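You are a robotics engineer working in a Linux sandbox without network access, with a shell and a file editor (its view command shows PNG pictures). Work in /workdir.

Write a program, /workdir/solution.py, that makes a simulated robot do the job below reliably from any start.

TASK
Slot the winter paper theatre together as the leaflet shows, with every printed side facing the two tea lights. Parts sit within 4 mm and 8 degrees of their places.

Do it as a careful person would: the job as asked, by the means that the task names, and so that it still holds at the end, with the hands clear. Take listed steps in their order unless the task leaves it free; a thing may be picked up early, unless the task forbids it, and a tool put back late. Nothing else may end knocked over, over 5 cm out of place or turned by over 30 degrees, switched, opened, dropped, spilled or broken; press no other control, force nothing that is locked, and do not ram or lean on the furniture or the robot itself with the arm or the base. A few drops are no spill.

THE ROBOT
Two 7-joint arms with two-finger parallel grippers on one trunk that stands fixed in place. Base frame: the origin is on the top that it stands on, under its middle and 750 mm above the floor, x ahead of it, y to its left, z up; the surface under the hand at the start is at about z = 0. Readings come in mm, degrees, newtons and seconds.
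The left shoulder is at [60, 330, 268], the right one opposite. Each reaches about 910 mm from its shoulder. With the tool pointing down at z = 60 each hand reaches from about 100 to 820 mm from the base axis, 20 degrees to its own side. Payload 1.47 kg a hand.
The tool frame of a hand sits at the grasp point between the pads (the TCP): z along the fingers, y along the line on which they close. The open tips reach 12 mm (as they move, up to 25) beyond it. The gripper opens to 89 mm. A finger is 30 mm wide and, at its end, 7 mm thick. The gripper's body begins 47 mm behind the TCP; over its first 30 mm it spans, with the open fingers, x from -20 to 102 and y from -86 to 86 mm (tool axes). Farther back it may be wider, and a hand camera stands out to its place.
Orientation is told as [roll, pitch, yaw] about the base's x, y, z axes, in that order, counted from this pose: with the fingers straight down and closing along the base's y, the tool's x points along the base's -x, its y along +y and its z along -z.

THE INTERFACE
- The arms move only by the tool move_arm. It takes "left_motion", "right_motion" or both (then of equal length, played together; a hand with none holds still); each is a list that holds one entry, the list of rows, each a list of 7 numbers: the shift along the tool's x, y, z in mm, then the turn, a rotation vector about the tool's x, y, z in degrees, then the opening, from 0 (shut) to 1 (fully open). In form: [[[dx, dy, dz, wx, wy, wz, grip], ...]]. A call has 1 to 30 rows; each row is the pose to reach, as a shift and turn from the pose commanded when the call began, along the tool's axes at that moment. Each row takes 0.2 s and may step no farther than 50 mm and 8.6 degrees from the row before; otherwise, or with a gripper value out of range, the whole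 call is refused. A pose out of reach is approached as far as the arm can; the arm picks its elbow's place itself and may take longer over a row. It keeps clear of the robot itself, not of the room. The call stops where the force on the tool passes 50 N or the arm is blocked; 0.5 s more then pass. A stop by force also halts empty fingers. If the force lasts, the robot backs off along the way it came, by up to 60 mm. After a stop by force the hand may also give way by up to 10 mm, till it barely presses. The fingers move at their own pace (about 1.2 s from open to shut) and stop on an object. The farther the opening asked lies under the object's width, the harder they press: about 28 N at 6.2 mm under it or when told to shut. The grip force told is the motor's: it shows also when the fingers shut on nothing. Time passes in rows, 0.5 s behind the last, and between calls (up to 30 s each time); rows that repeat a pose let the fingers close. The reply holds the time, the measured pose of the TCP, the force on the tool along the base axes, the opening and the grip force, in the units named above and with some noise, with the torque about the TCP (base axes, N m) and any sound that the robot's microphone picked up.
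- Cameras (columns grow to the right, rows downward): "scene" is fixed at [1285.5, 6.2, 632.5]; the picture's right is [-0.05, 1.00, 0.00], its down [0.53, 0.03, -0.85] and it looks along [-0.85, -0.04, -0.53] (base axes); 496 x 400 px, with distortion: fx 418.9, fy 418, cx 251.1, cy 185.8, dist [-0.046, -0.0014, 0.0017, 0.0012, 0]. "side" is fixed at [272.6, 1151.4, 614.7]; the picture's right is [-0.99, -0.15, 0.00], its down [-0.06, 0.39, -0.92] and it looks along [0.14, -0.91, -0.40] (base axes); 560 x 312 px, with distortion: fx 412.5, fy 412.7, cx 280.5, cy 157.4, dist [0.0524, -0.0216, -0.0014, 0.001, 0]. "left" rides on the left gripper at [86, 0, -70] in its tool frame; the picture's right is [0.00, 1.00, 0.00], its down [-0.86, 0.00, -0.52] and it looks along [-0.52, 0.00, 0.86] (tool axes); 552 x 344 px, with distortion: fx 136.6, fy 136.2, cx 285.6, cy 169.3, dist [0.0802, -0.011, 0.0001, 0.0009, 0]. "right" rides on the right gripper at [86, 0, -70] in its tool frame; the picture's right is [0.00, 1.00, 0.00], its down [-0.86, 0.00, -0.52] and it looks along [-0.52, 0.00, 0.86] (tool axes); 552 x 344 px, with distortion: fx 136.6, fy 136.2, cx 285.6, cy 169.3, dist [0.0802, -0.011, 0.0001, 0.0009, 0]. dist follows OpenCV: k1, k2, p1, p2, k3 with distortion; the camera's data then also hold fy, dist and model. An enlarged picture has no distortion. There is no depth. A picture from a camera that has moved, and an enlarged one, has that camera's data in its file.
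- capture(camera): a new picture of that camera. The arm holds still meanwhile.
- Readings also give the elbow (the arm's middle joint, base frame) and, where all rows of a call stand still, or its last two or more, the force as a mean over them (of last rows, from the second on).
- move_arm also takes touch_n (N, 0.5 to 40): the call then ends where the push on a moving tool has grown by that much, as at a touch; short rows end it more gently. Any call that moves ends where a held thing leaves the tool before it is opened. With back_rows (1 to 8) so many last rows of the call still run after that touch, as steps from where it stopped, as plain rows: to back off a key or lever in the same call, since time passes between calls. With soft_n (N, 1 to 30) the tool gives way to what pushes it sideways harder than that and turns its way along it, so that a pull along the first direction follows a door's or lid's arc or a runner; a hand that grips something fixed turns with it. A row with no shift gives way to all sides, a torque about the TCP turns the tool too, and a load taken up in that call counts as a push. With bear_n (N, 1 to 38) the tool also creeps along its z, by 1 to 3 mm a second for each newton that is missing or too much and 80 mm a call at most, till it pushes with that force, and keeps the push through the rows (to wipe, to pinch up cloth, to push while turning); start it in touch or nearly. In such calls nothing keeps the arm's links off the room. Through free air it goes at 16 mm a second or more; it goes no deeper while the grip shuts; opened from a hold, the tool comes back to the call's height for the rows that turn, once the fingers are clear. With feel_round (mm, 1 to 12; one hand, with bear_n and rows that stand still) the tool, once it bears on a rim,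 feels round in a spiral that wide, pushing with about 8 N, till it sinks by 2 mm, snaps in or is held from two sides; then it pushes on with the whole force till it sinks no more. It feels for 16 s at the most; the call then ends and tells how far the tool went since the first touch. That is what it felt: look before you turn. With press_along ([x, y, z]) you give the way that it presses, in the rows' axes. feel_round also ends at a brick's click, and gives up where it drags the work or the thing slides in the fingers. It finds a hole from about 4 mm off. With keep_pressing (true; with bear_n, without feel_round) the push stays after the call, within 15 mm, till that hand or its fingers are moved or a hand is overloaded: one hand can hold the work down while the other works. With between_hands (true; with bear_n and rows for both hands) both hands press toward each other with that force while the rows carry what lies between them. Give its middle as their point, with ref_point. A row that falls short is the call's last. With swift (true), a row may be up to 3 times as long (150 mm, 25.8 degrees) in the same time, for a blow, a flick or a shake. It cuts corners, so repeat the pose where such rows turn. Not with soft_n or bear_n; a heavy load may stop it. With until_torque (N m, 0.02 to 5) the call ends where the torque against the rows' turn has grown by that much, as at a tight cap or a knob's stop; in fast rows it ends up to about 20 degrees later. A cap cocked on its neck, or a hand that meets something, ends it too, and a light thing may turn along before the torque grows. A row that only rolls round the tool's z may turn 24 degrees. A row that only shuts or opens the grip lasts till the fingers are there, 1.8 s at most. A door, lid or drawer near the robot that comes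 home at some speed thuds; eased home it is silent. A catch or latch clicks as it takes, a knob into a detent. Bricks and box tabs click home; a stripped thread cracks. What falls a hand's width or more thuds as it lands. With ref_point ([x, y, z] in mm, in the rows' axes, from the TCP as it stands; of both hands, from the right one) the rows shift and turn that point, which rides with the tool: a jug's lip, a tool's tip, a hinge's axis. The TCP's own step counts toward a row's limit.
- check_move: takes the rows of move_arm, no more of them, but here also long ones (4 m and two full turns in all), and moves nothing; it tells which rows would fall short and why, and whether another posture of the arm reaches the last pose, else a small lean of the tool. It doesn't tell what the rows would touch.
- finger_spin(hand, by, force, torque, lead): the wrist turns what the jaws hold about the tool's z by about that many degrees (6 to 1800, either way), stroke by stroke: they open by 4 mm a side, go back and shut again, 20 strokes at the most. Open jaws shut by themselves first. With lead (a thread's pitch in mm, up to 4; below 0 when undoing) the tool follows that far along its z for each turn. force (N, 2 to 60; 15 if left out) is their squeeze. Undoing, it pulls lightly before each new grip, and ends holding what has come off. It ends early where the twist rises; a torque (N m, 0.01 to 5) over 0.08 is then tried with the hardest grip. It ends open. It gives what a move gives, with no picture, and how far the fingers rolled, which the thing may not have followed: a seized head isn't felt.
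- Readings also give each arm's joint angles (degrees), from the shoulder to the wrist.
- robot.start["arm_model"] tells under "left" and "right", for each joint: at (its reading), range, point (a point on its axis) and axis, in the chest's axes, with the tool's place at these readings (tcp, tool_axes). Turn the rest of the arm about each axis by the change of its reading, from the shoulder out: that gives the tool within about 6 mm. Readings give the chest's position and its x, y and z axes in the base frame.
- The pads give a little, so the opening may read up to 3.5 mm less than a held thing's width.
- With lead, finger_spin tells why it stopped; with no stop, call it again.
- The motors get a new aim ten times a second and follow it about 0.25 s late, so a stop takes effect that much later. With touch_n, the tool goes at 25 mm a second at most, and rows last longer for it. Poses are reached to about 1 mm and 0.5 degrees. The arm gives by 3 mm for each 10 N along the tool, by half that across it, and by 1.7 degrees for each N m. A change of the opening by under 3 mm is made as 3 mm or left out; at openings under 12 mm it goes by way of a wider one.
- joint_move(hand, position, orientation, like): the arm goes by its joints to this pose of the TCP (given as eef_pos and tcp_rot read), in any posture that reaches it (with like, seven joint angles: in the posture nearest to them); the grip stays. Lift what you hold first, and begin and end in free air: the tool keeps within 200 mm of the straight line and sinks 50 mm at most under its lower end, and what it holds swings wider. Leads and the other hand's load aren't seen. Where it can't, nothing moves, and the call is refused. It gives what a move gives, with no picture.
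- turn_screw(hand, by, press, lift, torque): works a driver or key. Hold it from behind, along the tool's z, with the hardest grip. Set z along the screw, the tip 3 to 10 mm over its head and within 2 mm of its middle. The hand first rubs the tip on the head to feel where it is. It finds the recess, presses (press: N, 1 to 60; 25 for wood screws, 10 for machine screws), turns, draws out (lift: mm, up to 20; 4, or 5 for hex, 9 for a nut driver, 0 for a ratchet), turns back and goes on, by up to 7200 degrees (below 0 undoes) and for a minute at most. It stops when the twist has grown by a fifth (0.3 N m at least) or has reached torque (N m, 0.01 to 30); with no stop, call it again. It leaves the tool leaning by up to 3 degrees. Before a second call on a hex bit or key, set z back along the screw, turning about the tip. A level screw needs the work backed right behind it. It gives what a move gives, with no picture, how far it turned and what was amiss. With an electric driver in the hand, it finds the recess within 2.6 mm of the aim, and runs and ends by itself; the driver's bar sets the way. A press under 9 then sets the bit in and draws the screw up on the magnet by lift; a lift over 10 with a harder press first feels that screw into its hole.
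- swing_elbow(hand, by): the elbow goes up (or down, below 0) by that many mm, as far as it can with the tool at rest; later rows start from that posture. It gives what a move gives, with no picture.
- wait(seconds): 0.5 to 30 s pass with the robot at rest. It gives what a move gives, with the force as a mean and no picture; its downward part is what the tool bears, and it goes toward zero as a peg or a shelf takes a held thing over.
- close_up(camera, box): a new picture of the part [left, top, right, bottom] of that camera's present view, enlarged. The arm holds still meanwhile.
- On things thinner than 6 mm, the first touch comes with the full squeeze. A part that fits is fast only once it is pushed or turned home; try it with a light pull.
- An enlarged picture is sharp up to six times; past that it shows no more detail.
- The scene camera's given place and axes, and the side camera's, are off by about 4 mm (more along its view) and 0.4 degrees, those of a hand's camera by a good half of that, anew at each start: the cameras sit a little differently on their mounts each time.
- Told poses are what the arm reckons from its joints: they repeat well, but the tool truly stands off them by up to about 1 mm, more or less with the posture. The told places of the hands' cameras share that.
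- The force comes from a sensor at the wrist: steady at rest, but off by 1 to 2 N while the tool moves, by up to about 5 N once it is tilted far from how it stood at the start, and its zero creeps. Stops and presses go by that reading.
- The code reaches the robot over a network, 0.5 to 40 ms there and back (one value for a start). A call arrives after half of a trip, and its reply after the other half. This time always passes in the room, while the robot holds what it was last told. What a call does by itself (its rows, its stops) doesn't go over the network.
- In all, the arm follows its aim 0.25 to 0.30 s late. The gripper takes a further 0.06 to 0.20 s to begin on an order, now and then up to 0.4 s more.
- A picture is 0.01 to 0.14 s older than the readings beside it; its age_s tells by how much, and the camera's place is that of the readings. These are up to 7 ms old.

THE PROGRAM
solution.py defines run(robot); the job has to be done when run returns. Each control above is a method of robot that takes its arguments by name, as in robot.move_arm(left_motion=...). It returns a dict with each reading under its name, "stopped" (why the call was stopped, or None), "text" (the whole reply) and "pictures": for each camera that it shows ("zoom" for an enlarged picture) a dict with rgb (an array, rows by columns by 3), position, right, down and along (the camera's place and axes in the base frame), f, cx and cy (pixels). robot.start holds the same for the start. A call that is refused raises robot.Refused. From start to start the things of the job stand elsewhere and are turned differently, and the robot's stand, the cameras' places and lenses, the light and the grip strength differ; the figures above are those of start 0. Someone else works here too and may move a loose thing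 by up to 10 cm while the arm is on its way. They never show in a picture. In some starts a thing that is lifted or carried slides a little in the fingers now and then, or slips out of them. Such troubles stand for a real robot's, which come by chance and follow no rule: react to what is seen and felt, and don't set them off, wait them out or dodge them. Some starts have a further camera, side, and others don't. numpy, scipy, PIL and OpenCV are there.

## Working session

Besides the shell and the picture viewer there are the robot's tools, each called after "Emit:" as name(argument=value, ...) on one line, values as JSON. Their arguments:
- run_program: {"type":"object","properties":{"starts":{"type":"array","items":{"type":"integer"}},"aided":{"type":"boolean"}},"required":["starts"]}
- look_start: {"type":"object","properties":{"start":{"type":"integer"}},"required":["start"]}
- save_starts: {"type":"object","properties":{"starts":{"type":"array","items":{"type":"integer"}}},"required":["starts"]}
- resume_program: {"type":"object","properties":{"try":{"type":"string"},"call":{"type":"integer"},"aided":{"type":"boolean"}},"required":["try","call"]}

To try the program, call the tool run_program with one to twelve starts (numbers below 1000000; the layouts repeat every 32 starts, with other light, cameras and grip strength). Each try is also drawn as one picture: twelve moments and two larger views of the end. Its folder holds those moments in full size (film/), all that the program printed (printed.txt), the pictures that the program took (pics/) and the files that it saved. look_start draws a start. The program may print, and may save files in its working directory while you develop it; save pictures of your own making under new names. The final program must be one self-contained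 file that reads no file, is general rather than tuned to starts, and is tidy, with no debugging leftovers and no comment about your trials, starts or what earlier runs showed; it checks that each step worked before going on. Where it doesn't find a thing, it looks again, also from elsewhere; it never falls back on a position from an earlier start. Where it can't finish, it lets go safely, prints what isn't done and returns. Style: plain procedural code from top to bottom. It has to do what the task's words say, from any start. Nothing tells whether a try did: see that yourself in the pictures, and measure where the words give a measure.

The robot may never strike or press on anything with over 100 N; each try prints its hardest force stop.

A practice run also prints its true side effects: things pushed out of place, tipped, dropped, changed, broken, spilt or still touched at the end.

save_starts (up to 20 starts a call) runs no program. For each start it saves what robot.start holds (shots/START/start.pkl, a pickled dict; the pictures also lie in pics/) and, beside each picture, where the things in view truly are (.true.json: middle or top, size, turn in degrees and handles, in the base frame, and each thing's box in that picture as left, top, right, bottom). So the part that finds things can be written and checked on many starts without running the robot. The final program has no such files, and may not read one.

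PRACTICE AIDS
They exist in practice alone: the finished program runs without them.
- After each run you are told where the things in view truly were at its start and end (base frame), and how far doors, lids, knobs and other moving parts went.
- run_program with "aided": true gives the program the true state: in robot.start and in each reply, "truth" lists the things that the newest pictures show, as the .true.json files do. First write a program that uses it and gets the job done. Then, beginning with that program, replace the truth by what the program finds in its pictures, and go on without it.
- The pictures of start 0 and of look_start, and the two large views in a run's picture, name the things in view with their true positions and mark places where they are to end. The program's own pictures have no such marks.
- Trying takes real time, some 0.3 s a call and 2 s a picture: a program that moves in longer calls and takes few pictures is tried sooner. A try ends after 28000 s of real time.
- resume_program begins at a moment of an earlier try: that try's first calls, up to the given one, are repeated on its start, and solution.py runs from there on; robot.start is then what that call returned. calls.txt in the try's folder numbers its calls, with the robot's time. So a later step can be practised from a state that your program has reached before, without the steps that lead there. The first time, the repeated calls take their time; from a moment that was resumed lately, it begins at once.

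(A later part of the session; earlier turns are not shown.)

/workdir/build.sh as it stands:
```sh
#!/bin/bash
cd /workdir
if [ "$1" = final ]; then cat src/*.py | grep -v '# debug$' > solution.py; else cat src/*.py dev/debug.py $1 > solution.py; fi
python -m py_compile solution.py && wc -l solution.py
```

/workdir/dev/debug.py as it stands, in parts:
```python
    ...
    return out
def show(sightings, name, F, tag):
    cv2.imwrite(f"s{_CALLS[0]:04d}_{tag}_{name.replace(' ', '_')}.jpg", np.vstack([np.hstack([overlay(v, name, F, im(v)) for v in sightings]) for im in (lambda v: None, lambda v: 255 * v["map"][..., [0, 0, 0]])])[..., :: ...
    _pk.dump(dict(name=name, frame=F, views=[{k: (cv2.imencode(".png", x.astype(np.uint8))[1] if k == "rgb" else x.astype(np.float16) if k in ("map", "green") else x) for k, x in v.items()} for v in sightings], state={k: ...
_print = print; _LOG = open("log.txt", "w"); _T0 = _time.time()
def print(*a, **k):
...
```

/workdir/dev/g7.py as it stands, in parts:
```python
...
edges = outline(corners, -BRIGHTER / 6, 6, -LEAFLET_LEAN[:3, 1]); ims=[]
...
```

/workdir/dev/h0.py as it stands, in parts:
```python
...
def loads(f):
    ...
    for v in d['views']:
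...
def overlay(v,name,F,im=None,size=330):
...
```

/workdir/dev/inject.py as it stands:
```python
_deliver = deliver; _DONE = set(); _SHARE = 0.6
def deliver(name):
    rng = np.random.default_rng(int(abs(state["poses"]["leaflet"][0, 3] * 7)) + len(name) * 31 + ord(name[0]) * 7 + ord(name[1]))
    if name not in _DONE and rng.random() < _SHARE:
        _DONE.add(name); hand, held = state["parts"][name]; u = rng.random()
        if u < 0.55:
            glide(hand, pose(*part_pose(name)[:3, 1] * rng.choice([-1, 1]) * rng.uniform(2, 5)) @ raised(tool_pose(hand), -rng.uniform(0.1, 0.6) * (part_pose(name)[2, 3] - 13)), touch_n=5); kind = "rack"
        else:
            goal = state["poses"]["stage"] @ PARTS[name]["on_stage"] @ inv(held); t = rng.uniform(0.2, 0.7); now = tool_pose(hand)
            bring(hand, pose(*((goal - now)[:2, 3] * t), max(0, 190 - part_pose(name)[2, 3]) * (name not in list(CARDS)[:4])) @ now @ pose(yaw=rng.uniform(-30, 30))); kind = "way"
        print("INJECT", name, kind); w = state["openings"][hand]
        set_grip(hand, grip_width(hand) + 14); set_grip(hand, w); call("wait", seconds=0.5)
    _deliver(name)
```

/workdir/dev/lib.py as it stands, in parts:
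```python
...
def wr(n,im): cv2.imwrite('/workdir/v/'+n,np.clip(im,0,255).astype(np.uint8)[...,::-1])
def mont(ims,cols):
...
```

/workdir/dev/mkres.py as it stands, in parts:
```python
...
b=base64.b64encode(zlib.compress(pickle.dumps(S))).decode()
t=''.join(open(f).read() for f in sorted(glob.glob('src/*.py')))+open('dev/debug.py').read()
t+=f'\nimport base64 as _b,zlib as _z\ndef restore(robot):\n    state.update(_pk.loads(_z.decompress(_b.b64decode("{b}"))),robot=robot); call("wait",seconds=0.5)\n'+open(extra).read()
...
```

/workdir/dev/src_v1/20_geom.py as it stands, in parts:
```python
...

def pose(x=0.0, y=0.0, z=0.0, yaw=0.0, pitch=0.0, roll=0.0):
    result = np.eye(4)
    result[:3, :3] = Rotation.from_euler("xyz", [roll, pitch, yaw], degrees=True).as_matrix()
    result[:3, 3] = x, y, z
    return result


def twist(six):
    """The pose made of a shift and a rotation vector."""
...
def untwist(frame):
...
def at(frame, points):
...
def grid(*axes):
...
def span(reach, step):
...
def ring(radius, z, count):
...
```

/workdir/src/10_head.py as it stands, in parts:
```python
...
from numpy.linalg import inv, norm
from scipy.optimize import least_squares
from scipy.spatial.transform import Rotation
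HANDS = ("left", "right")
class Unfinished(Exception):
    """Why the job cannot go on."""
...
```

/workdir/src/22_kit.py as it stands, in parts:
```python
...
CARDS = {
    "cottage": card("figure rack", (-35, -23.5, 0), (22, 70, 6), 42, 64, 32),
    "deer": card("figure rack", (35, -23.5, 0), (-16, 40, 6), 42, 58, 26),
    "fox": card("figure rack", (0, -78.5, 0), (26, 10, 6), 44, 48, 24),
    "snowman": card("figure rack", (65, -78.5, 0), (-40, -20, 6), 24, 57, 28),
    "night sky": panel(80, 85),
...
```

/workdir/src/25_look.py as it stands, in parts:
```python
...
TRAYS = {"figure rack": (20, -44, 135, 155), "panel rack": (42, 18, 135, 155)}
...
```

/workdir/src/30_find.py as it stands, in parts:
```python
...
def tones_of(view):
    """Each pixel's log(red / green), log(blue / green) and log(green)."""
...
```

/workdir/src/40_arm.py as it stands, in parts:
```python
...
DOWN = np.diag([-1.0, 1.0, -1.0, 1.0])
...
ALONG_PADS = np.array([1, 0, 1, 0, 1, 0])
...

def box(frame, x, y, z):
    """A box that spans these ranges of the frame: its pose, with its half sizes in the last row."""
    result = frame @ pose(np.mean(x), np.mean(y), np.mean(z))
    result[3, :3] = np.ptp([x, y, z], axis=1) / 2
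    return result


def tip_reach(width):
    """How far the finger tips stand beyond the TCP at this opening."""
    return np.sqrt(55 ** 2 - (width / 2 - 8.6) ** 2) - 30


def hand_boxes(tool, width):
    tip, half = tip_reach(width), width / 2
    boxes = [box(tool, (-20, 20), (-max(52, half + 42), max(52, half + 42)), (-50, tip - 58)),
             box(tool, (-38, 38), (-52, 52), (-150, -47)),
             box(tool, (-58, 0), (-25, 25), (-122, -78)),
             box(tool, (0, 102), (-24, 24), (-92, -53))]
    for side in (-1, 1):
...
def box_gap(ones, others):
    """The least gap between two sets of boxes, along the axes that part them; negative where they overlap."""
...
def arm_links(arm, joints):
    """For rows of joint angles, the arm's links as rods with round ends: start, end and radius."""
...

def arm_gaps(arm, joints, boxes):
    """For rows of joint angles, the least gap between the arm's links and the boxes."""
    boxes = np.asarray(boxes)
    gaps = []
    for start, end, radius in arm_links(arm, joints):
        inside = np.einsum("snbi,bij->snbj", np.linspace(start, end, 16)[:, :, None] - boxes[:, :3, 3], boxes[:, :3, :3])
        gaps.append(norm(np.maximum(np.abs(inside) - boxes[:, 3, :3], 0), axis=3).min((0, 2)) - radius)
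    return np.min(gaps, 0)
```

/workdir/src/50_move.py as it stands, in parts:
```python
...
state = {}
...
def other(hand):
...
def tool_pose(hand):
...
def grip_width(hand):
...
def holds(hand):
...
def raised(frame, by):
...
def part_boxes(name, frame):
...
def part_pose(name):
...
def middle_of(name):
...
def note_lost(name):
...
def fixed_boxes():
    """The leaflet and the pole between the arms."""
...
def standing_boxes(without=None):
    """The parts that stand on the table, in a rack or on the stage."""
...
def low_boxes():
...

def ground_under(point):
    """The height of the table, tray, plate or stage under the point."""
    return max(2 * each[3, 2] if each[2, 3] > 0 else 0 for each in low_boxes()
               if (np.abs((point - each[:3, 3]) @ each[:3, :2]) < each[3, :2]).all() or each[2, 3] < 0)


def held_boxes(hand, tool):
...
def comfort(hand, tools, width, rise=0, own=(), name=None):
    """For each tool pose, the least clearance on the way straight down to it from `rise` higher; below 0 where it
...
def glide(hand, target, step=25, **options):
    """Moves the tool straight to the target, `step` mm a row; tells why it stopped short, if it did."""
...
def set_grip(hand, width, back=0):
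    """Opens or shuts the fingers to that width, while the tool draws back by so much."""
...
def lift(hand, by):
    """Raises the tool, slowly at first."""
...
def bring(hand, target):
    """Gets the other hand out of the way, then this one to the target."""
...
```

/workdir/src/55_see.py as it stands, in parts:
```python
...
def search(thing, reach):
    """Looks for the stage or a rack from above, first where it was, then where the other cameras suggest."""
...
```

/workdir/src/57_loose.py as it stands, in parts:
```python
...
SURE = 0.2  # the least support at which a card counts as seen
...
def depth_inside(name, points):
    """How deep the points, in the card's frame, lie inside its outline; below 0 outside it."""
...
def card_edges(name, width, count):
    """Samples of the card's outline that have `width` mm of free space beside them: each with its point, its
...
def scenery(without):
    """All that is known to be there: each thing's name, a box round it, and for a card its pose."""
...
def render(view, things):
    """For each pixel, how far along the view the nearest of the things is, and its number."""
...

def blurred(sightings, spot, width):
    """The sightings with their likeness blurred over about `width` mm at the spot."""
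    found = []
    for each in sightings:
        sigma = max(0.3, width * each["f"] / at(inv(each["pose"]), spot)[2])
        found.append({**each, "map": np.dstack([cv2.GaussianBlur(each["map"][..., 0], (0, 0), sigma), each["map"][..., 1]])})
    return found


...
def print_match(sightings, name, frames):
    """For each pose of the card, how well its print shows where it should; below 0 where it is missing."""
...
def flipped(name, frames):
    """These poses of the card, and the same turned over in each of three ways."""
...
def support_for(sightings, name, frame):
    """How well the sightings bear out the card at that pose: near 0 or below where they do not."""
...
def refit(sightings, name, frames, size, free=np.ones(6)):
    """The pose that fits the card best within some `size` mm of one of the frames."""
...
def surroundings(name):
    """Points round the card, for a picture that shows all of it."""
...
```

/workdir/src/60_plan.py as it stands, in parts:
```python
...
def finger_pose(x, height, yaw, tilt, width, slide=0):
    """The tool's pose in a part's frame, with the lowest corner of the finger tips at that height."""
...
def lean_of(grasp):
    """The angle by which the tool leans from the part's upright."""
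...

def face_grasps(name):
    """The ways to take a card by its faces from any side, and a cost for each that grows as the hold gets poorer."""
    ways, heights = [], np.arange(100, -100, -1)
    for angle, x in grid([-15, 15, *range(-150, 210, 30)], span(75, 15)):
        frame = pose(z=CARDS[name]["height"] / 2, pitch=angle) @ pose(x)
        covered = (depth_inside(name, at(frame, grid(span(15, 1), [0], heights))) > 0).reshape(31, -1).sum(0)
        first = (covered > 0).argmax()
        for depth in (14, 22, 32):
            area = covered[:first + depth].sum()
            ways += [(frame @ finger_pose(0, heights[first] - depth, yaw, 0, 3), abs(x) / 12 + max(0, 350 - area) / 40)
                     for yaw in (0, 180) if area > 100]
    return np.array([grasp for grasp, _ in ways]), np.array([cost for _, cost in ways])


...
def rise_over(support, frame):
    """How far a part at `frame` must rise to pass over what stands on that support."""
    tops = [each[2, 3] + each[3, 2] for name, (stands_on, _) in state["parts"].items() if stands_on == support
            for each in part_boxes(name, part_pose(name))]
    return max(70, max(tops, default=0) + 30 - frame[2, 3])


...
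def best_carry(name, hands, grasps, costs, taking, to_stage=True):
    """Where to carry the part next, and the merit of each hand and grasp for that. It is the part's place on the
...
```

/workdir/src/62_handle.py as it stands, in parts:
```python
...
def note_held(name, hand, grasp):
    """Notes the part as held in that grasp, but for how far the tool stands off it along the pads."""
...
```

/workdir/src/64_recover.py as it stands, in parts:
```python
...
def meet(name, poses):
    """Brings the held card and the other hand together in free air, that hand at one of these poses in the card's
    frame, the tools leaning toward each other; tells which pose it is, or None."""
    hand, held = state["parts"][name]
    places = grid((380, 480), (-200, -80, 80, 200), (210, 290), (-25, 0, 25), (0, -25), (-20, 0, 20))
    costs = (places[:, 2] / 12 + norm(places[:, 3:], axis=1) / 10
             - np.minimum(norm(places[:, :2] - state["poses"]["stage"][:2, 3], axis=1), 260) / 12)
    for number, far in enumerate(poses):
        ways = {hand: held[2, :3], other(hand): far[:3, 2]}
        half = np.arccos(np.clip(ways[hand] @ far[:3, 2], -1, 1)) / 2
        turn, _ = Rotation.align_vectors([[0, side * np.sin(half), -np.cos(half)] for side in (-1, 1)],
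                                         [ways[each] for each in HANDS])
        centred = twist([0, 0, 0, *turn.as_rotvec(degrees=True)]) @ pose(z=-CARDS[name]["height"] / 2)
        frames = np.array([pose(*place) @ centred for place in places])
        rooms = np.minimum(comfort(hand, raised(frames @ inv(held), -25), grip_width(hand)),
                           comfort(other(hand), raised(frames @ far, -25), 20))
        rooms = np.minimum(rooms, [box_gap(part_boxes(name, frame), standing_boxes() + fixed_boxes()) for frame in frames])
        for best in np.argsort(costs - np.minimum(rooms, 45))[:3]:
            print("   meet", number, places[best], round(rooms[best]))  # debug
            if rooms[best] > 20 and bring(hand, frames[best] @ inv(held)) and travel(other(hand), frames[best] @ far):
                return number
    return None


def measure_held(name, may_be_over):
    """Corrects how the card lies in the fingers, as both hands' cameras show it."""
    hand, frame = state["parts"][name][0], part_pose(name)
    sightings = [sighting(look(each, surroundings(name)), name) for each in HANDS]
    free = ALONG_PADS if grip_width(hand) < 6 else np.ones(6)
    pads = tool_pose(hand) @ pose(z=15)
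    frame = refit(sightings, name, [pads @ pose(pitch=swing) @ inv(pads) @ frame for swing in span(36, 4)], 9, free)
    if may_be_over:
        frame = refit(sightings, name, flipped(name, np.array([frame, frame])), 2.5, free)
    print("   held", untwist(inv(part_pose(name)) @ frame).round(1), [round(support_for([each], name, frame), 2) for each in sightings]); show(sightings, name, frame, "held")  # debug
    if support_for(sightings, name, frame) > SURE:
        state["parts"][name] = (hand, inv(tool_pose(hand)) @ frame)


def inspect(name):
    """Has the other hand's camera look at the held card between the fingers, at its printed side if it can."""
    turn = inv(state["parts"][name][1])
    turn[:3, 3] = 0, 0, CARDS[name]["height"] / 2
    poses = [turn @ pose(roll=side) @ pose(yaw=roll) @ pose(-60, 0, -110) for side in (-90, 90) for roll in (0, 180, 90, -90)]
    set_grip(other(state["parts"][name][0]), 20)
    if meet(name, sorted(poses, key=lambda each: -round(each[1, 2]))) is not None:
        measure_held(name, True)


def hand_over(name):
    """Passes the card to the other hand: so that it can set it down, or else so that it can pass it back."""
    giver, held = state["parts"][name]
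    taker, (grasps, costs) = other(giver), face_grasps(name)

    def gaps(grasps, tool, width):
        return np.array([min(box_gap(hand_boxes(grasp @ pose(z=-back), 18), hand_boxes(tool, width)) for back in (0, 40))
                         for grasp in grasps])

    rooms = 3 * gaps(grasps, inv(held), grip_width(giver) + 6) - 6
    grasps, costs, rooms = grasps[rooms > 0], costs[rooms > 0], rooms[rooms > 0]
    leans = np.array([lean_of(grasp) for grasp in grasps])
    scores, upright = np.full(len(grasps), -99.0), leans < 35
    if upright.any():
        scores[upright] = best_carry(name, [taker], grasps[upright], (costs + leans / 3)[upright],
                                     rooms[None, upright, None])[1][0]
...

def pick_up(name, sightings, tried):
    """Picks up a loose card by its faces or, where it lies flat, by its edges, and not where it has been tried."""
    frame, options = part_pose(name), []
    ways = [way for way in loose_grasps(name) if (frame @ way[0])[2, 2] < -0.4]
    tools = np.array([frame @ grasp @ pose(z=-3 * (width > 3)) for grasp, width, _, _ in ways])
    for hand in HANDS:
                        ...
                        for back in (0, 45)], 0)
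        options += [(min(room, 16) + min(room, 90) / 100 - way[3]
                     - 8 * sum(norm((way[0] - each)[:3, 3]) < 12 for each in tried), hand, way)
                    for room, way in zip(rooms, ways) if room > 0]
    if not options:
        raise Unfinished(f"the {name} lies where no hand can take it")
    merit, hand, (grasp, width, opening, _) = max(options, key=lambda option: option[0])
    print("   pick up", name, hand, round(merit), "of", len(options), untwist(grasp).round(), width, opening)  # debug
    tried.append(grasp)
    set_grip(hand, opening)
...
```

View /workdir/v/a.png

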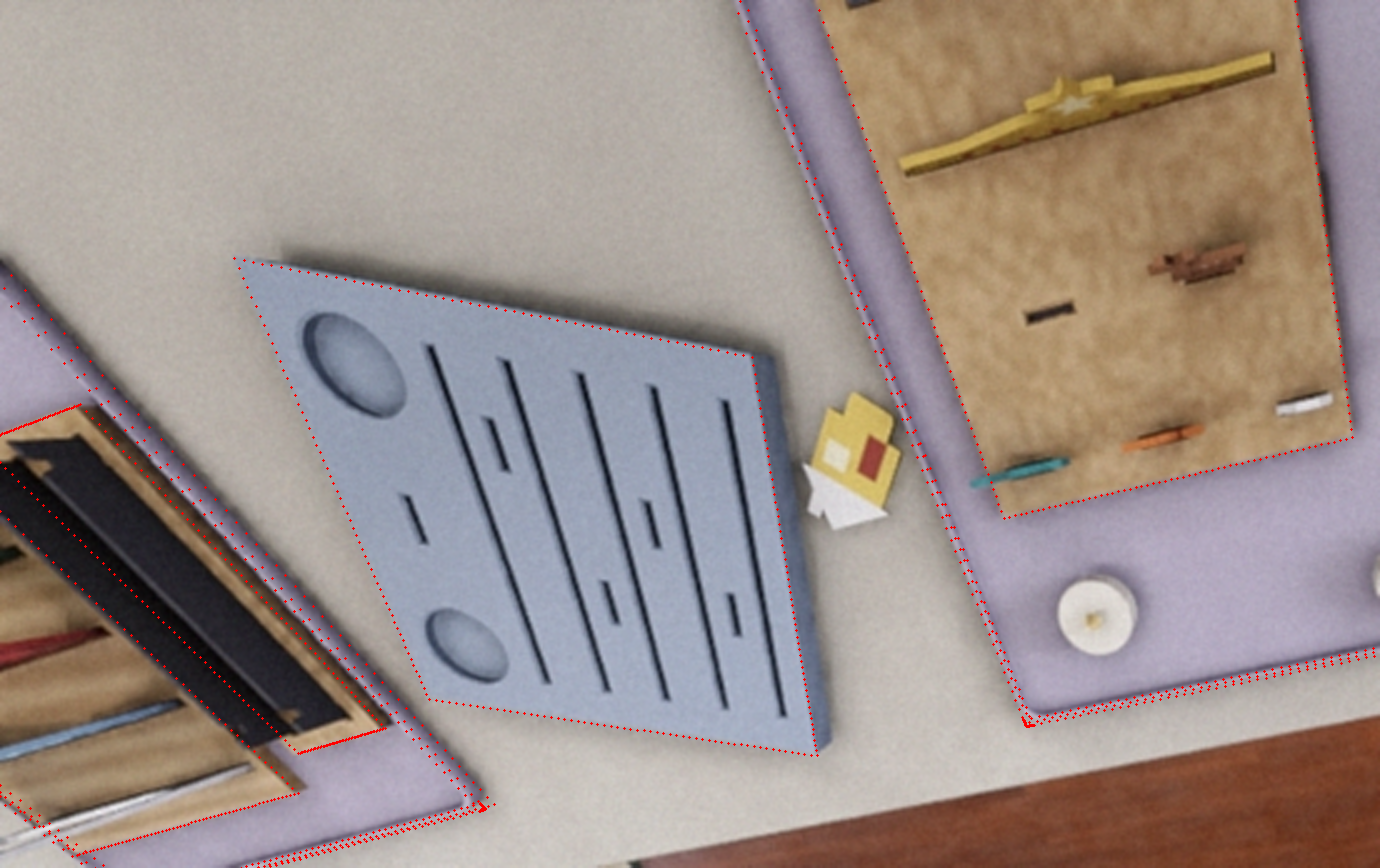

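```bash
cd /workdir && cat > dev/ed.py <<'EOF'
def sub(f,a,b,c=1):
    t=open('/workdir/'+f).read(); assert a in t,(f,a); open('/workdir/'+f,'w').write(t.replace(a,b,c))
def func(f,name,new):
    import re
    t=open('/workdir/'+f).read(); m=re.search(r'^(@cache\n)?def '+name+r'\(.*?(?=\n\n\n\S|\Z)',t,re.S|re.M); assert m,(f,name)
    end='\n' if m.end()==len(t) else ''
    open('/workdir/'+f,'w').write(t[:m.start()]+new.strip('\n')+end+t[m.end():])
EOF
python - <<'EOF'
exec(open('/workdir/dev/ed.py').read())
sub('src/10_head.py','from scipy.optimize','from scipy.ndimage import gaussian_filter\nfrom scipy.optimize')
func('src/20_geom.py','pose','''
def pose(x=0.0, y=0.0, z=0.0, yaw=0.0, pitch=0.0, roll=0.0):
    result = np.eye(4)
    if yaw or pitch or roll:
        result[:3, :3] = Rotation.from_euler("xyz", [roll, pitch, yaw], degrees=True).as_matrix()
    result[:3, 3] = x, y, z
    return result
''')
func('src/40_arm.py','box','''
def box(frame, x, y, z):
    """A box that spans these ranges of the frame: its pose, with its half sizes in the last row."""
    result = frame @ pose(sum(x) / 2, sum(y) / 2, sum(z) / 2)
    result[3, :3] = [abs(end - start) / 2 for start, end in (x, y, z)]
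    return result


def top_of(each):
    return each[2, 3] + np.abs(each[2, :3]) @ each[3, :3]


def distances_to(boxes, points):
    """How far each of the points lies outside each of the boxes."""
    boxes = np.asarray(boxes)
    inside = np.einsum("...bi,bij->...bj", points[..., None, :] - boxes[:, :3, 3], boxes[:, :3, :3])
    return norm(np.maximum(np.abs(inside) - boxes[:, 3, :3], 0), axis=-1)
''')
func('src/40_arm.py','arm_gaps','''
def arm_gaps(arm, joints, boxes):
    """For rows of joint angles, the least gap between the arm's links and the boxes."""
    return np.min([distances_to(boxes, np.linspace(start, end, 16)).min((0, 2)) - radius
                   for start, end, radius in arm_links(arm, joints)], 0)
''')
sub('src/60_plan.py','tops = [each[2, 3] + each[3, 2] for','tops = [top_of(each) for')
func('src/50_move.py','ground_under','''
def ground_under(point):
    """The height of the table, tray, plate or stage under the point."""
    boxes = low_boxes()
    return max(top_of(each) for each in boxes if not distances_to([each], np.r_[point[:2], top_of(each) - 1])[0])
''')
sub('src/60_plan.py','for depth in (14, 22, 32):','for depth in (10, 15, 22, 32):')
sub('src/60_plan.py','if area > 100]','if area > 80]')
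sub('src/60_plan.py','def face_grasps','@cache\ndef face_grasps')
sub('src/57_loose.py','''def blurred(''','''def held_sighting(view, name, margin):
    """The same for a held card, before any background: how much each pixel looks like what shows where the card
    should be, rather than like what shows more than `margin` mm from there."""
    frame, tones = part_pose(name), tones_of(view)
    distances, _ = render(view, scenery(name))
    inside = render(view, [(name, each, frame) for each in part_boxes(name, frame)])[0] < distances
    pixels = margin * view["f"] / at(inv(view["pose"]), middle_of(name))[2]
    outside = cv2.distanceTransform(np.uint8(~inside), cv2.DIST_L2, 5) > pixels
    cells = np.ravel_multi_index(np.int32((tones + [1.2, 1.2, 0]) * [50, 50, 10]).transpose(2, 0, 1), (120, 120, 60), "clip")
    card, rest = (gaussian_filter(np.bincount(cells[mask], minlength=864000).reshape(120, 120, 60) / (mask.sum() + 1), 1.2)
                  .ravel()[cells] for mask in (inside, outside))
    return {**view, "green": tones[..., 2].copy(), "map": np.float32(np.dstack([card / (card + rest + 1e-6), distances]))}


def blurred(''')
f='src/64_recover.py'
sub(f,'''    places = grid((380, 480), (-200, -80, 80, 200), (210, 290), (-25, 0, 25), (0, -25), (-20, 0, 20))
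    costs = (places[:, 2] / 12 + norm(places[:, 3:], axis=1) / 10
             - np.minimum(norm(places[:, :2] - state["poses"]["stage"][:2, 3], axis=1), 260) / 12)
''','''    places = grid((320, 420, 520), span(250, 125), (200, 280), (-30, 0, 30), (0, -25), (-20, 0, 20))
    to_trays = [norm(places[:, :2] - at(state["poses"][rack], [*tray[:2], 0])[:2], axis=1) for rack, tray in TRAYS.items()]
    to_stage = norm(places[:, :2] - state["poses"]["stage"][:2, 3], axis=1)
    costs = (places[:, 2] + norm(places[:, 3:], axis=1) + np.maximum(np.min(to_trays, 0), 70) - np.minimum(to_stage, 200)) / 10
''')
func(f,'measure_held','''
def measure_held(name):
    """Corrects how the card lies in the fingers. The other hand's camera shows that, with the hand's own where the
    card is pinched by its edges. The jaws leave it free to swing round the pads, and to have been mistaken for its
    other side."""
    hand, before = state["parts"][name][0], state["parts"][name]
    pinched, pads = grip_width(hand) > 6, tool_pose(hand) @ pose(z=15)
    views = [look(each, surroundings(name)) for each in (HANDS if pinched else [other(hand)])]
    frames = [pads @ pose(pitch=swing) @ inv(pads) @ part_pose(name) for swing in span(36, 4)]
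    for margin, size in ((14, 9), (4, 2.5)):
        sightings = [held_sighting(view, name, margin) for view in views]
        frames = [refit(sightings, name, frames, size, np.ones(6) if pinched else ALONG_PADS)] * 6
        state["parts"][name] = (hand, inv(tool_pose(hand)) @ frames[0])
    turned = refit(sightings, name, flipped(name, np.array(frames[:1]))[1:].repeat(2, 0), 2.5, ALONG_PADS)
    supports = [support_for(sightings, name, frame) + 0.3 * max(print_match(sightings, name, frame[None])[0], 0)
                for frame in (frames[0], turned)]
    print("   held", untwist(inv(tool_pose(hand) @ before[1]) @ frames[0]).round(1), np.round(supports, 2)); show(sightings, name, frames[0], "held", before=before)  # debug
    if supports[1] > supports[0] + 0.06:
        state["parts"][name] = (hand, inv(tool_pose(hand)) @ turned)
    if max(supports) < SURE:
        state["parts"][name] = before
''')
func(f,'inspect','''
def inspect(name):
    """Has the other hand's camera look at the held card along the line on which the fingers close, from behind."""
    hand, held = state["parts"][name]
    turn = inv(held)
    turn[:3, 3] = 0, 0, CARDS[name]["height"] / 2
    poses = [turn @ pose(roll=side) @ pose(yaw=roll) @ pose(-60, 0, -110) for side in (-90, 90) for roll in (0, 180, 90, -90)]
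    set_grip(other(hand), 20)
    if meet(name, [each for each in poses if each[1, 2] < 0.7]) is not None:
        measure_held(name)


def room_beside(grasps, holding, width):
    """The room that a hand has to take a card in each of these grasps, beside the one that holds it."""
    boxes = hand_boxes(holding, width + 6)
    return np.array([3 * min(box_gap(hand_boxes(grasp @ pose(z=-back), 18), boxes) for back in (0, 40)) - 8
                     for grasp in grasps])


def room_above(name, holding, width):
    """The room that a grasp leaves for the other hand to take the card from above."""
    ways = grid((CARDS[name]["grip"], CARDS[name]["height"] - 10), (0, 180), (-30, 0, 30))
    rooms = room_beside([finger_pose(0, *way, 3) for way in ways], holding, width)
    return (np.minimum(rooms, 24) - 8 * (ways[:, 0] != ways[0, 0]) - np.abs(ways[:, 2]) / 6).max()
''')
func(f,'hand_over','''
def hand_over(name, tried):
    """Passes the card to the other hand: so that it can set it down, or else so that it can pass it back."""
    giver, held = state["parts"][name]
    taker, (grasps, costs), pinched = other(giver), face_grasps(name), grip_width(giver) > 6
    rooms, leans = room_beside(grasps, inv(held), grip_width(giver)), np.array([lean_of(grasp) for grasp in grasps])
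    costs = costs + [4 * times_tried(grasp, tried) for grasp in grasps]
    usable = np.flatnonzero((rooms > 0) & (leans < 35))
    scores = best_carry(name, [taker], grasps[usable], (costs + leans / 3)[usable], rooms[None, usable, None])[1][0] if len(usable) else [0]
    if max(scores) <= 0:
        usable = np.flatnonzero((rooms > 0) & (leans < 125))
        usable = np.union1d(usable[np.argsort(costs[usable])[:60]], np.flatnonzero((rooms > 0) & (costs < 5) & (CARDS[name]["width"] < 60))).astype(int)
        scores = np.array([min(rooms[i], room_above(name, grasps[i], 3)) - 2 * costs[i] for i in usable])
    grasps = grasps[usable[np.argsort(-np.array(scores))[:6]]]
    set_grip(taker, 18)
    number = meet(name, grasps @ pose(z=-55))
    if number is None:
        raise Unfinished(f"the {name} cannot be passed to the other hand")
    grasp = grasps[number]
    print("   hand over", giver, "to", taker, untwist(grasp @ DOWN).round(), -np.sort(-np.array(scores))[:6].round())  # debug
    if pinched:
        measure_held(name)
    target = pose(*-tool_pose(giver)[:3, 2] * pinched) @ part_pose(name) @ grasp
    if norm(untwist(inv(tool_pose(taker)) @ target)[3:]) > 30:
        return
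    glide(taker, target @ pose(z=-55), 5)
    if not glide(taker, target, 3, touch_n=3):
        set_grip(taker, 0)
    print("   taken", grip_width(taker), state["reading"][taker + "_wrist_force"])  # debug
    if holds(taker) and grip_width(taker) < 5:
        note_held(name, taker, grasp)
    else:
        tried.append(grasp)
    leaving = other(state["parts"][name][0])
    set_grip(leaving, grip_width(leaving) + 11)
    glide(leaving, tool_pose(leaving) @ pose(z=-60), 8)
    inspect(name)
''')
sub(f,'def hand_over','''def times_tried(grasp, tried):
    return sum(norm((grasp - each)[:3, 3]) < 12 for each in tried)


def hand_over''')
sub('src/66_job.py','hand_over(name)','hand_over(name, tried)')
sub('src/66_job.py','def deliver(name)','def deliver(name, tried)')
sub('src/66_job.py','                deliver(name)','                deliver(name, tried)')
sub('dev/inject.py','def deliver(name)','def deliver(name, tried)'); sub('dev/inject.py','_deliver(name)','_deliver(name, tried)')
sub('dev/debug.py','def show(sightings, name, F, tag):','def show(sightings, name, F, tag, **more):'); sub('dev/debug.py','dict(name=name, frame=F,','dict(name=name, frame=F, **more,')
sub(f,'''        options += [(min(room, 16) + min(room, 90) / 100 - way[3]
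                     - 8 * sum(norm((way[0] - each)[:3, 3]) < 12 for each in tried), hand, way)
                    for room, way in zip(rooms, ways) if room > 0]
    if not options:
        raise Unfinished(f"the {name} lies where no hand can take it")
    merit, hand, (grasp, width, opening, _) = max(options, key=lambda option: option[0])
''','''        options += [(min(room, 16) + min(room, 90) / 100 - way[3] - 8 * times_tried(way[0], tried), hand, way)
                    for room, way in zip(rooms, ways) if room > 0]
    options = [(merit + (12 if lean_of(way[0]) < 35 else max(room_above(name, *way[:2]), -4) / 2), hand, way)
               for merit, hand, way in sorted(options, key=lambda option: -option[0])[:80]]
    merit, hand, way = max(options, key=lambda option: option[0], default=(-99, None, None))
    if merit < -6 and drag(name):
        return
    if not options:
        raise Unfinished(f"the {name} lies where no hand can take it")
    grasp, width, opening, _ = way
''')
sub(f,'def pick_up','''def drag(name):
    """Slides a card that lies hemmed in to where there is more room, with the finger tips on its face; tells if
    there is such a place."""
    frame, middle = part_pose(name), middle_of(name)
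    rim = at(frame, card_edges(name, 1, 80)[0])
    floor = ground_under(rim[rim[:, 2].argmin()])
    walls = [each for each in standing_boxes(name) + low_boxes() + fixed_boxes() if top_of(each) > floor + 1]
    ways = np.concatenate([ring(length, 0, 24) for length in (20, 35, 50, 70, 95)])
    gaps = distances_to(walls, rim * [1, 1, 0] + [0, 0, floor + 1.5] + ways[:, None, None] * np.linspace(0, 1, 9)[:, None, None])
    touching = (gaps.min(3) < 0.5).sum(2)
    rooms = np.minimum((gaps[:, -1] - [40 * (top_of(each) > floor + 55) for each in walls]).min(2), 24)
    scores = rooms.min(1) + rooms.mean(1) - norm(ways, axis=1) / 10 - (norm(middle + ways, axis=1) - norm(middle)) / 12
    scores[(touching.max(1) > touching[:, 0]) | [ground_under(middle + way) != floor for way in ways]] = -999
    spots = card_edges(name, 8, 80)[2]
    spot = at(frame, spots[(np.minimum(depth_inside(name, spots), 8) - norm(spots - spots.mean(0), axis=1) / 20).argmax()])
    tools = [pose(*spot, yaw) @ finger_pose(0, 1.5, 0, tilt, 0) for yaw in range(0, 360, 30) for tilt in (0, -15, 15)]
    for way in ways[np.argsort(-scores)[:4]] if scores.max() > -999 else []:
        rooms = np.array([np.minimum(*(comfort(hand, pose(*way * share) @ tools, 0, 80, name=name) for share in (0, 1)))
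                          for hand in HANDS])
        hand, best = np.unravel_index((np.minimum(rooms, 30) - [0, 6, 6] * 12).argmax(), rooms.shape)
        print("   drag", name, way.round(), scores.max().round(), HANDS[hand], best, rooms.max().round())  # debug
        if rooms[hand, best] > 0 and bring(HANDS[hand], raised(tools[best], 90)):
            hand = HANDS[hand]
            set_grip(hand, 0)
            if not glide(hand, raised(tools[best], 7), 5, touch_n=4):
                glide(hand, raised(tools[best], -5), 0.8, touch_n=2)
                glide(hand, pose(*way) @ tool_pose(hand), 4, bear_n=3, press_along=(-tool_pose(hand)[2, :3]).tolist())
            lift(hand, 90)
            note_lost(name)
            return True
    return False


def pick_up''')
EOF
cat > dev/h2.py <<'EOF'
exec(open('/workdir/dev/h0.py').read())
ims=[]
for f in sys.argv[1:]:
    d=loads(f); name=d['name']; hand=state['parts'][name][0]
    if 'before' in d: state['parts'][name]=d['before']
    V=dict(zip(HANDS,d['views'])) if len(d['views'])==2 else {other(hand):d['views'][0]}
    look=lambda cam,pts: V[cam]
    def show(S,name,F,tag,**k):
        for v in S: ims.extend([overlay(v,name,F,None,240),overlay(v,name,F,255*v['map'][...,[0,0,0]],240)])
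    t=time.time(); measure_held(name); print(f,round(time.time()-t,1))
wr('a.png',mont(ims,6))
EOF
python dev/h2.py runs/025_start0/s*held*.pkl
```

```text
   held [ 0.4  0.2 -0.  -1.4  1.4  6.2] [0.45 0.25]
runs/025_start0/s0175_held_deer.pkl 3.5
   held [-0.2  0.   0.9  0.  -0.2  0. ] [0.65 0.37]
runs/025_start0/s0189_held_deer.pkl 1.8
   held [-0.9 -0.  -1.4 -0.  -0.3 -0. ] [0.72 0.53]
runs/025_start0/s0214_held_deer.pkl 1.9
   held [ 0.1  0.   1.8 -0.  -0.5 -0. ] [0.53 0.47]
runs/025_start0/s0309_held_snowman.pkl 1.8
```

View /workdir/v/a.png

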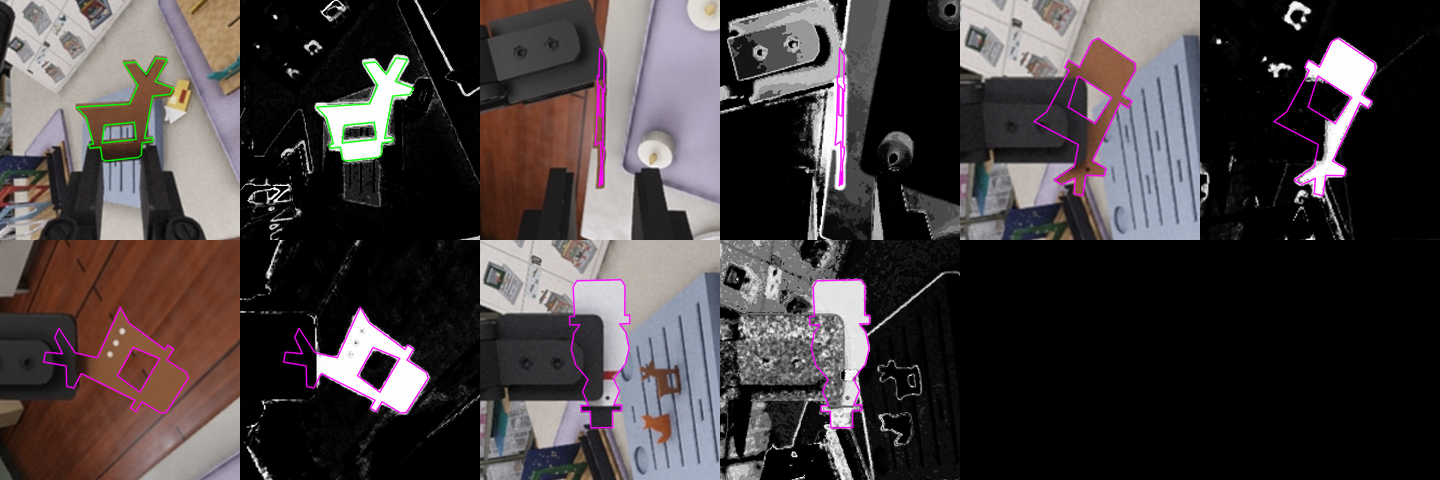

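```bash
cd /workdir && ./build.sh dev/inject.py && cat > dev/lg.py <<'EOF'
"""compact log: parts that needed anything special"""
import sys,re
for run in sys.argv[1:]:
    L=open(f'/workdir/runs/{run}/log.txt').read().splitlines(); blocks=[[]]
    for l in L:
        if '== ' in l: blocks.append([])
        blocks[-1].append(l)
    print('#####',run)
    for b in blocks[1:]:
        t='\n'.join(b)
        if not re.search('INJECT|slipped|stuck|UNFIN|found|FINALE|STOP|recognise|refused|light .*\\[',t) and t.count('deliver')<2: continue
        for l in b:
            if re.search('measure |gripped|leans|lifted|in place|   bore|SOUND',l) and 'measure' not in l or ('measure ' in l and float(l.split()[-3 if 'light' not in l else -2])>=0.5): continue
            if re.search('   meet 0| reached| close |placed',l) and '-v' not in sys.argv: continue
            l=re.sub(r'np\.float\d+\((.*?)\)',r'\1',l); l=re.sub(r' +',' ',l).replace('[ ','[').replace('. ',' ').replace('.]',']'); print(re.sub(r' call \d+| w [\d.]+','',l)[:170])
EOF
```

```text
1986 solution.py
```

Emit:
run_program(starts=[0,8], aided=true)

```text
start 0: the program ran to its end; ended at 2560 s after 1399 calls; force stops 0; side effects: none; picture: runs/026_start0/film.png
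truly, at the start (base frame, mm): theatre stage middle [468.0, -37.0, 9.0], turned 24.0 degrees; curtain panel middle [703.0, -288.0, 61.0], turned 138.0 degrees; icicle panel middle [759.0, -227.0, 61.0], turned 138.0 degrees; forest panel middle [678.0, -316.0, 61.0], turned 138.0 degrees; hill panel middle [732.0, -257.0, 61.0], turned 138.0 degrees; night sky panel middle [651.0, -345.0, 61.0], turned 138.0 degrees; card cottage middle [257.0, 116.0, 37.0], turned 135.0 degrees; card deer middle [209.0, 164.0, 34.0], turned 135.0 degrees; card fox middle [269.0, 182.0, 29.0], turned 135.0 degrees; card snowman middle [226.0, 226.0, 34.0], turned 135.0 degrees; card sleigh middle [317.0, 134.0, 23.0], turned 135.0 degrees; notched comb middle [618.0, -207.0, 20.0], turned -132.0 degrees; battery tea light middle [360.0, 190.0, 23.0], turned 135.0 degrees; notched comb middle [591.0, -183.0, 20.0], turned -132.0 degrees; battery tea light middle [257.0, 313.0, 23.0], turned -90.0 degrees; star crest middle [194.0, 102.0, 28.0], turned 135.0 degrees
truly, at the end (base frame, mm): theatre stage middle [465.0, -37.0, 9.0], turned 24.0 degrees; curtain panel middle [479.0, -69.0, 62.0], turned 24.0 degrees; icicle panel middle [467.0, -41.0, 62.0], turned 24.0 degrees; forest panel middle [455.0, -14.0, 62.0], turned 24.0 degrees; hill panel middle [443.0, 14.0, 62.0], turned 24.0 degrees; night sky panel middle [431.0, 41.0, 62.0], turned 24.0 degrees; card cottage middle [457.0, 36.0, 38.0], turned 24.0 degrees; card deer middle [432.0, -7.0, 35.0], turned 24.0 degrees; card fox middle [488.0, -15.0, 30.0], turned 24.0 degrees; card snowman middle [437.0, -71.0, 35.0], turned 24.0 degrees; card sleigh middle [494.0, -100.0, 24.0], turned 24.0 degrees; notched comb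 middle [513.0, 12.0, 117.0], turned -66.0 degrees; battery tea light middle [416.0, -29.0, 141.0], turned 120.0 degrees; notched comb middle [396.0, -40.0, 117.0], turned -66.0 degrees; battery tea light middle [550.0, -76.0, 30.0], turned -147.0 degrees; star crest middle [478.0, -69.0, 143.0], turned 24.0 degrees
The cottage has slipped out of the fingers.
The fox has slipped out of the fingers.
The night sky has slipped out of the fingers.
The hill has slipped out of the fingers.
The forest has slipped out of the fingers.
The icicles has slipped out of the fingers.
The curtain has slipped out of the fingers.
The second comb has slipped out of the fingers.
The moon crest has slipped out of the fingers.
The sleigh has slipped out of the fingers.
The first tea light has slipped out of the fingers.
UNFINISHED no hand reaches both the first tea light and its place
The theatre is put together.
FINALE t 2560.4 calls 1399 seen 14 worst 1.2 odd {'first comb': ([-0.4, 0.0, 0.0], 5, -90.0), 'second comb': ([-0.3, 0.6, 0.0], 4, -90.0)} ['no hand reaches both the first tea light and its place']

start 8: the program ran to its end; ended at 3098 s after 1718 calls; force stops 0; side effects: theatre moon on the floor; picture: runs/026_start8/film.png
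truly, at the start (base frame, mm): theatre stage middle [534.0, -190.0, 9.0], turned -43.0 degrees; curtain panel middle [565.0, -560.0, 61.0], turned 95.0 degrees; icicle panel middle [648.0, -553.0, 61.0], turned 95.0 degrees; forest panel middle [528.0, -564.0, 61.0], turned 95.0 degrees; hill panel middle [608.0, -556.0, 61.0], turned 95.0 degrees; night sky panel middle [488.0, -567.0, 61.0], turned 95.0 degrees; card cottage middle [514.0, 50.0, 37.0], turned 90.0 degrees; card deer middle [514.0, 118.0, 34.0], turned 90.0 degrees; card fox middle [569.0, 88.0, 29.0], turned 90.0 degrees; card snowman middle [569.0, 150.0, 34.0], turned 90.0 degrees; card sleigh middle [569.0, 21.0, 23.0], turned 90.0 degrees; notched comb middle [557.0, -443.0, 20.0], turned -175.0 degrees; battery tea light middle [605.0, 46.0, 23.0], turned 1.0 degrees; notched comb middle [554.0, -407.0, 20.0], turned -175.0 degrees; battery tea light middle [613.0, 114.0, 23.0], turned 177.0 degrees; star crest middle [459.0, 85.0, 28.0], turned 90.0 degrees
truly, at the end (base frame, mm): theatre stage middle [529.0, -186.0, 9.0], turned -43.0 degrees; curtain panel middle [505.0, -212.0, 62.0], turned -43.0 degrees; icicle panel middle [525.0, -190.0, 62.0], turned -43.0 degrees; forest panel middle [546.0, -168.0, 62.0], turned -43.0 degrees; hill panel middle [566.0, -146.0, 62.0], turned -43.0 degrees; night sky panel middle [587.0, -124.0, 62.0], turned -43.0 degrees; card cottage middle [593.0, -150.0, 38.0], turned -43.0 degrees; card deer middle [543.0, -145.0, 35.0], turned -43.0 degrees; card fox middle [557.0, -199.0, 30.0], turned -44.0 degrees; card snowman middle [486.0, -173.0, 35.0], turned -43.0 degrees; card sleigh middle [482.0, -238.0, 24.0], turned -43.0 degrees; notched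 comb middle [592.0, -211.0, 117.0], turned -133.0 degrees; battery tea light middle [527.0, -279.0, 30.0], turned -63.0 degrees; notched comb middle [499.0, -124.0, 117.0], turned 47.0 degrees; battery tea light middle [436.0, -195.0, 30.0], turned 129.0 degrees; star crest middle [505.0, -212.0, 143.0], turned -43.0 degrees
The cottage has slipped out of the fingers.
The deer has slipped out of the fingers.
The snowman has slipped out of the fingers.
The forest has slipped out of the fingers.
The first comb has slipped out of the fingers.
The moon crest has slipped out of the fingers.
The moon crest has slipped out of the fingers.
UNFINISHED the moon crest cannot be found
The star crest has slipped out of the fingers.
The sleigh has slipped out of the fingers.
The first tea light has slipped out of the fingers.
The theatre is put together.
FINALE t 3098.3 calls 1717 seen 15 worst 1.1 odd {} ['the moon crest cannot be found']
```

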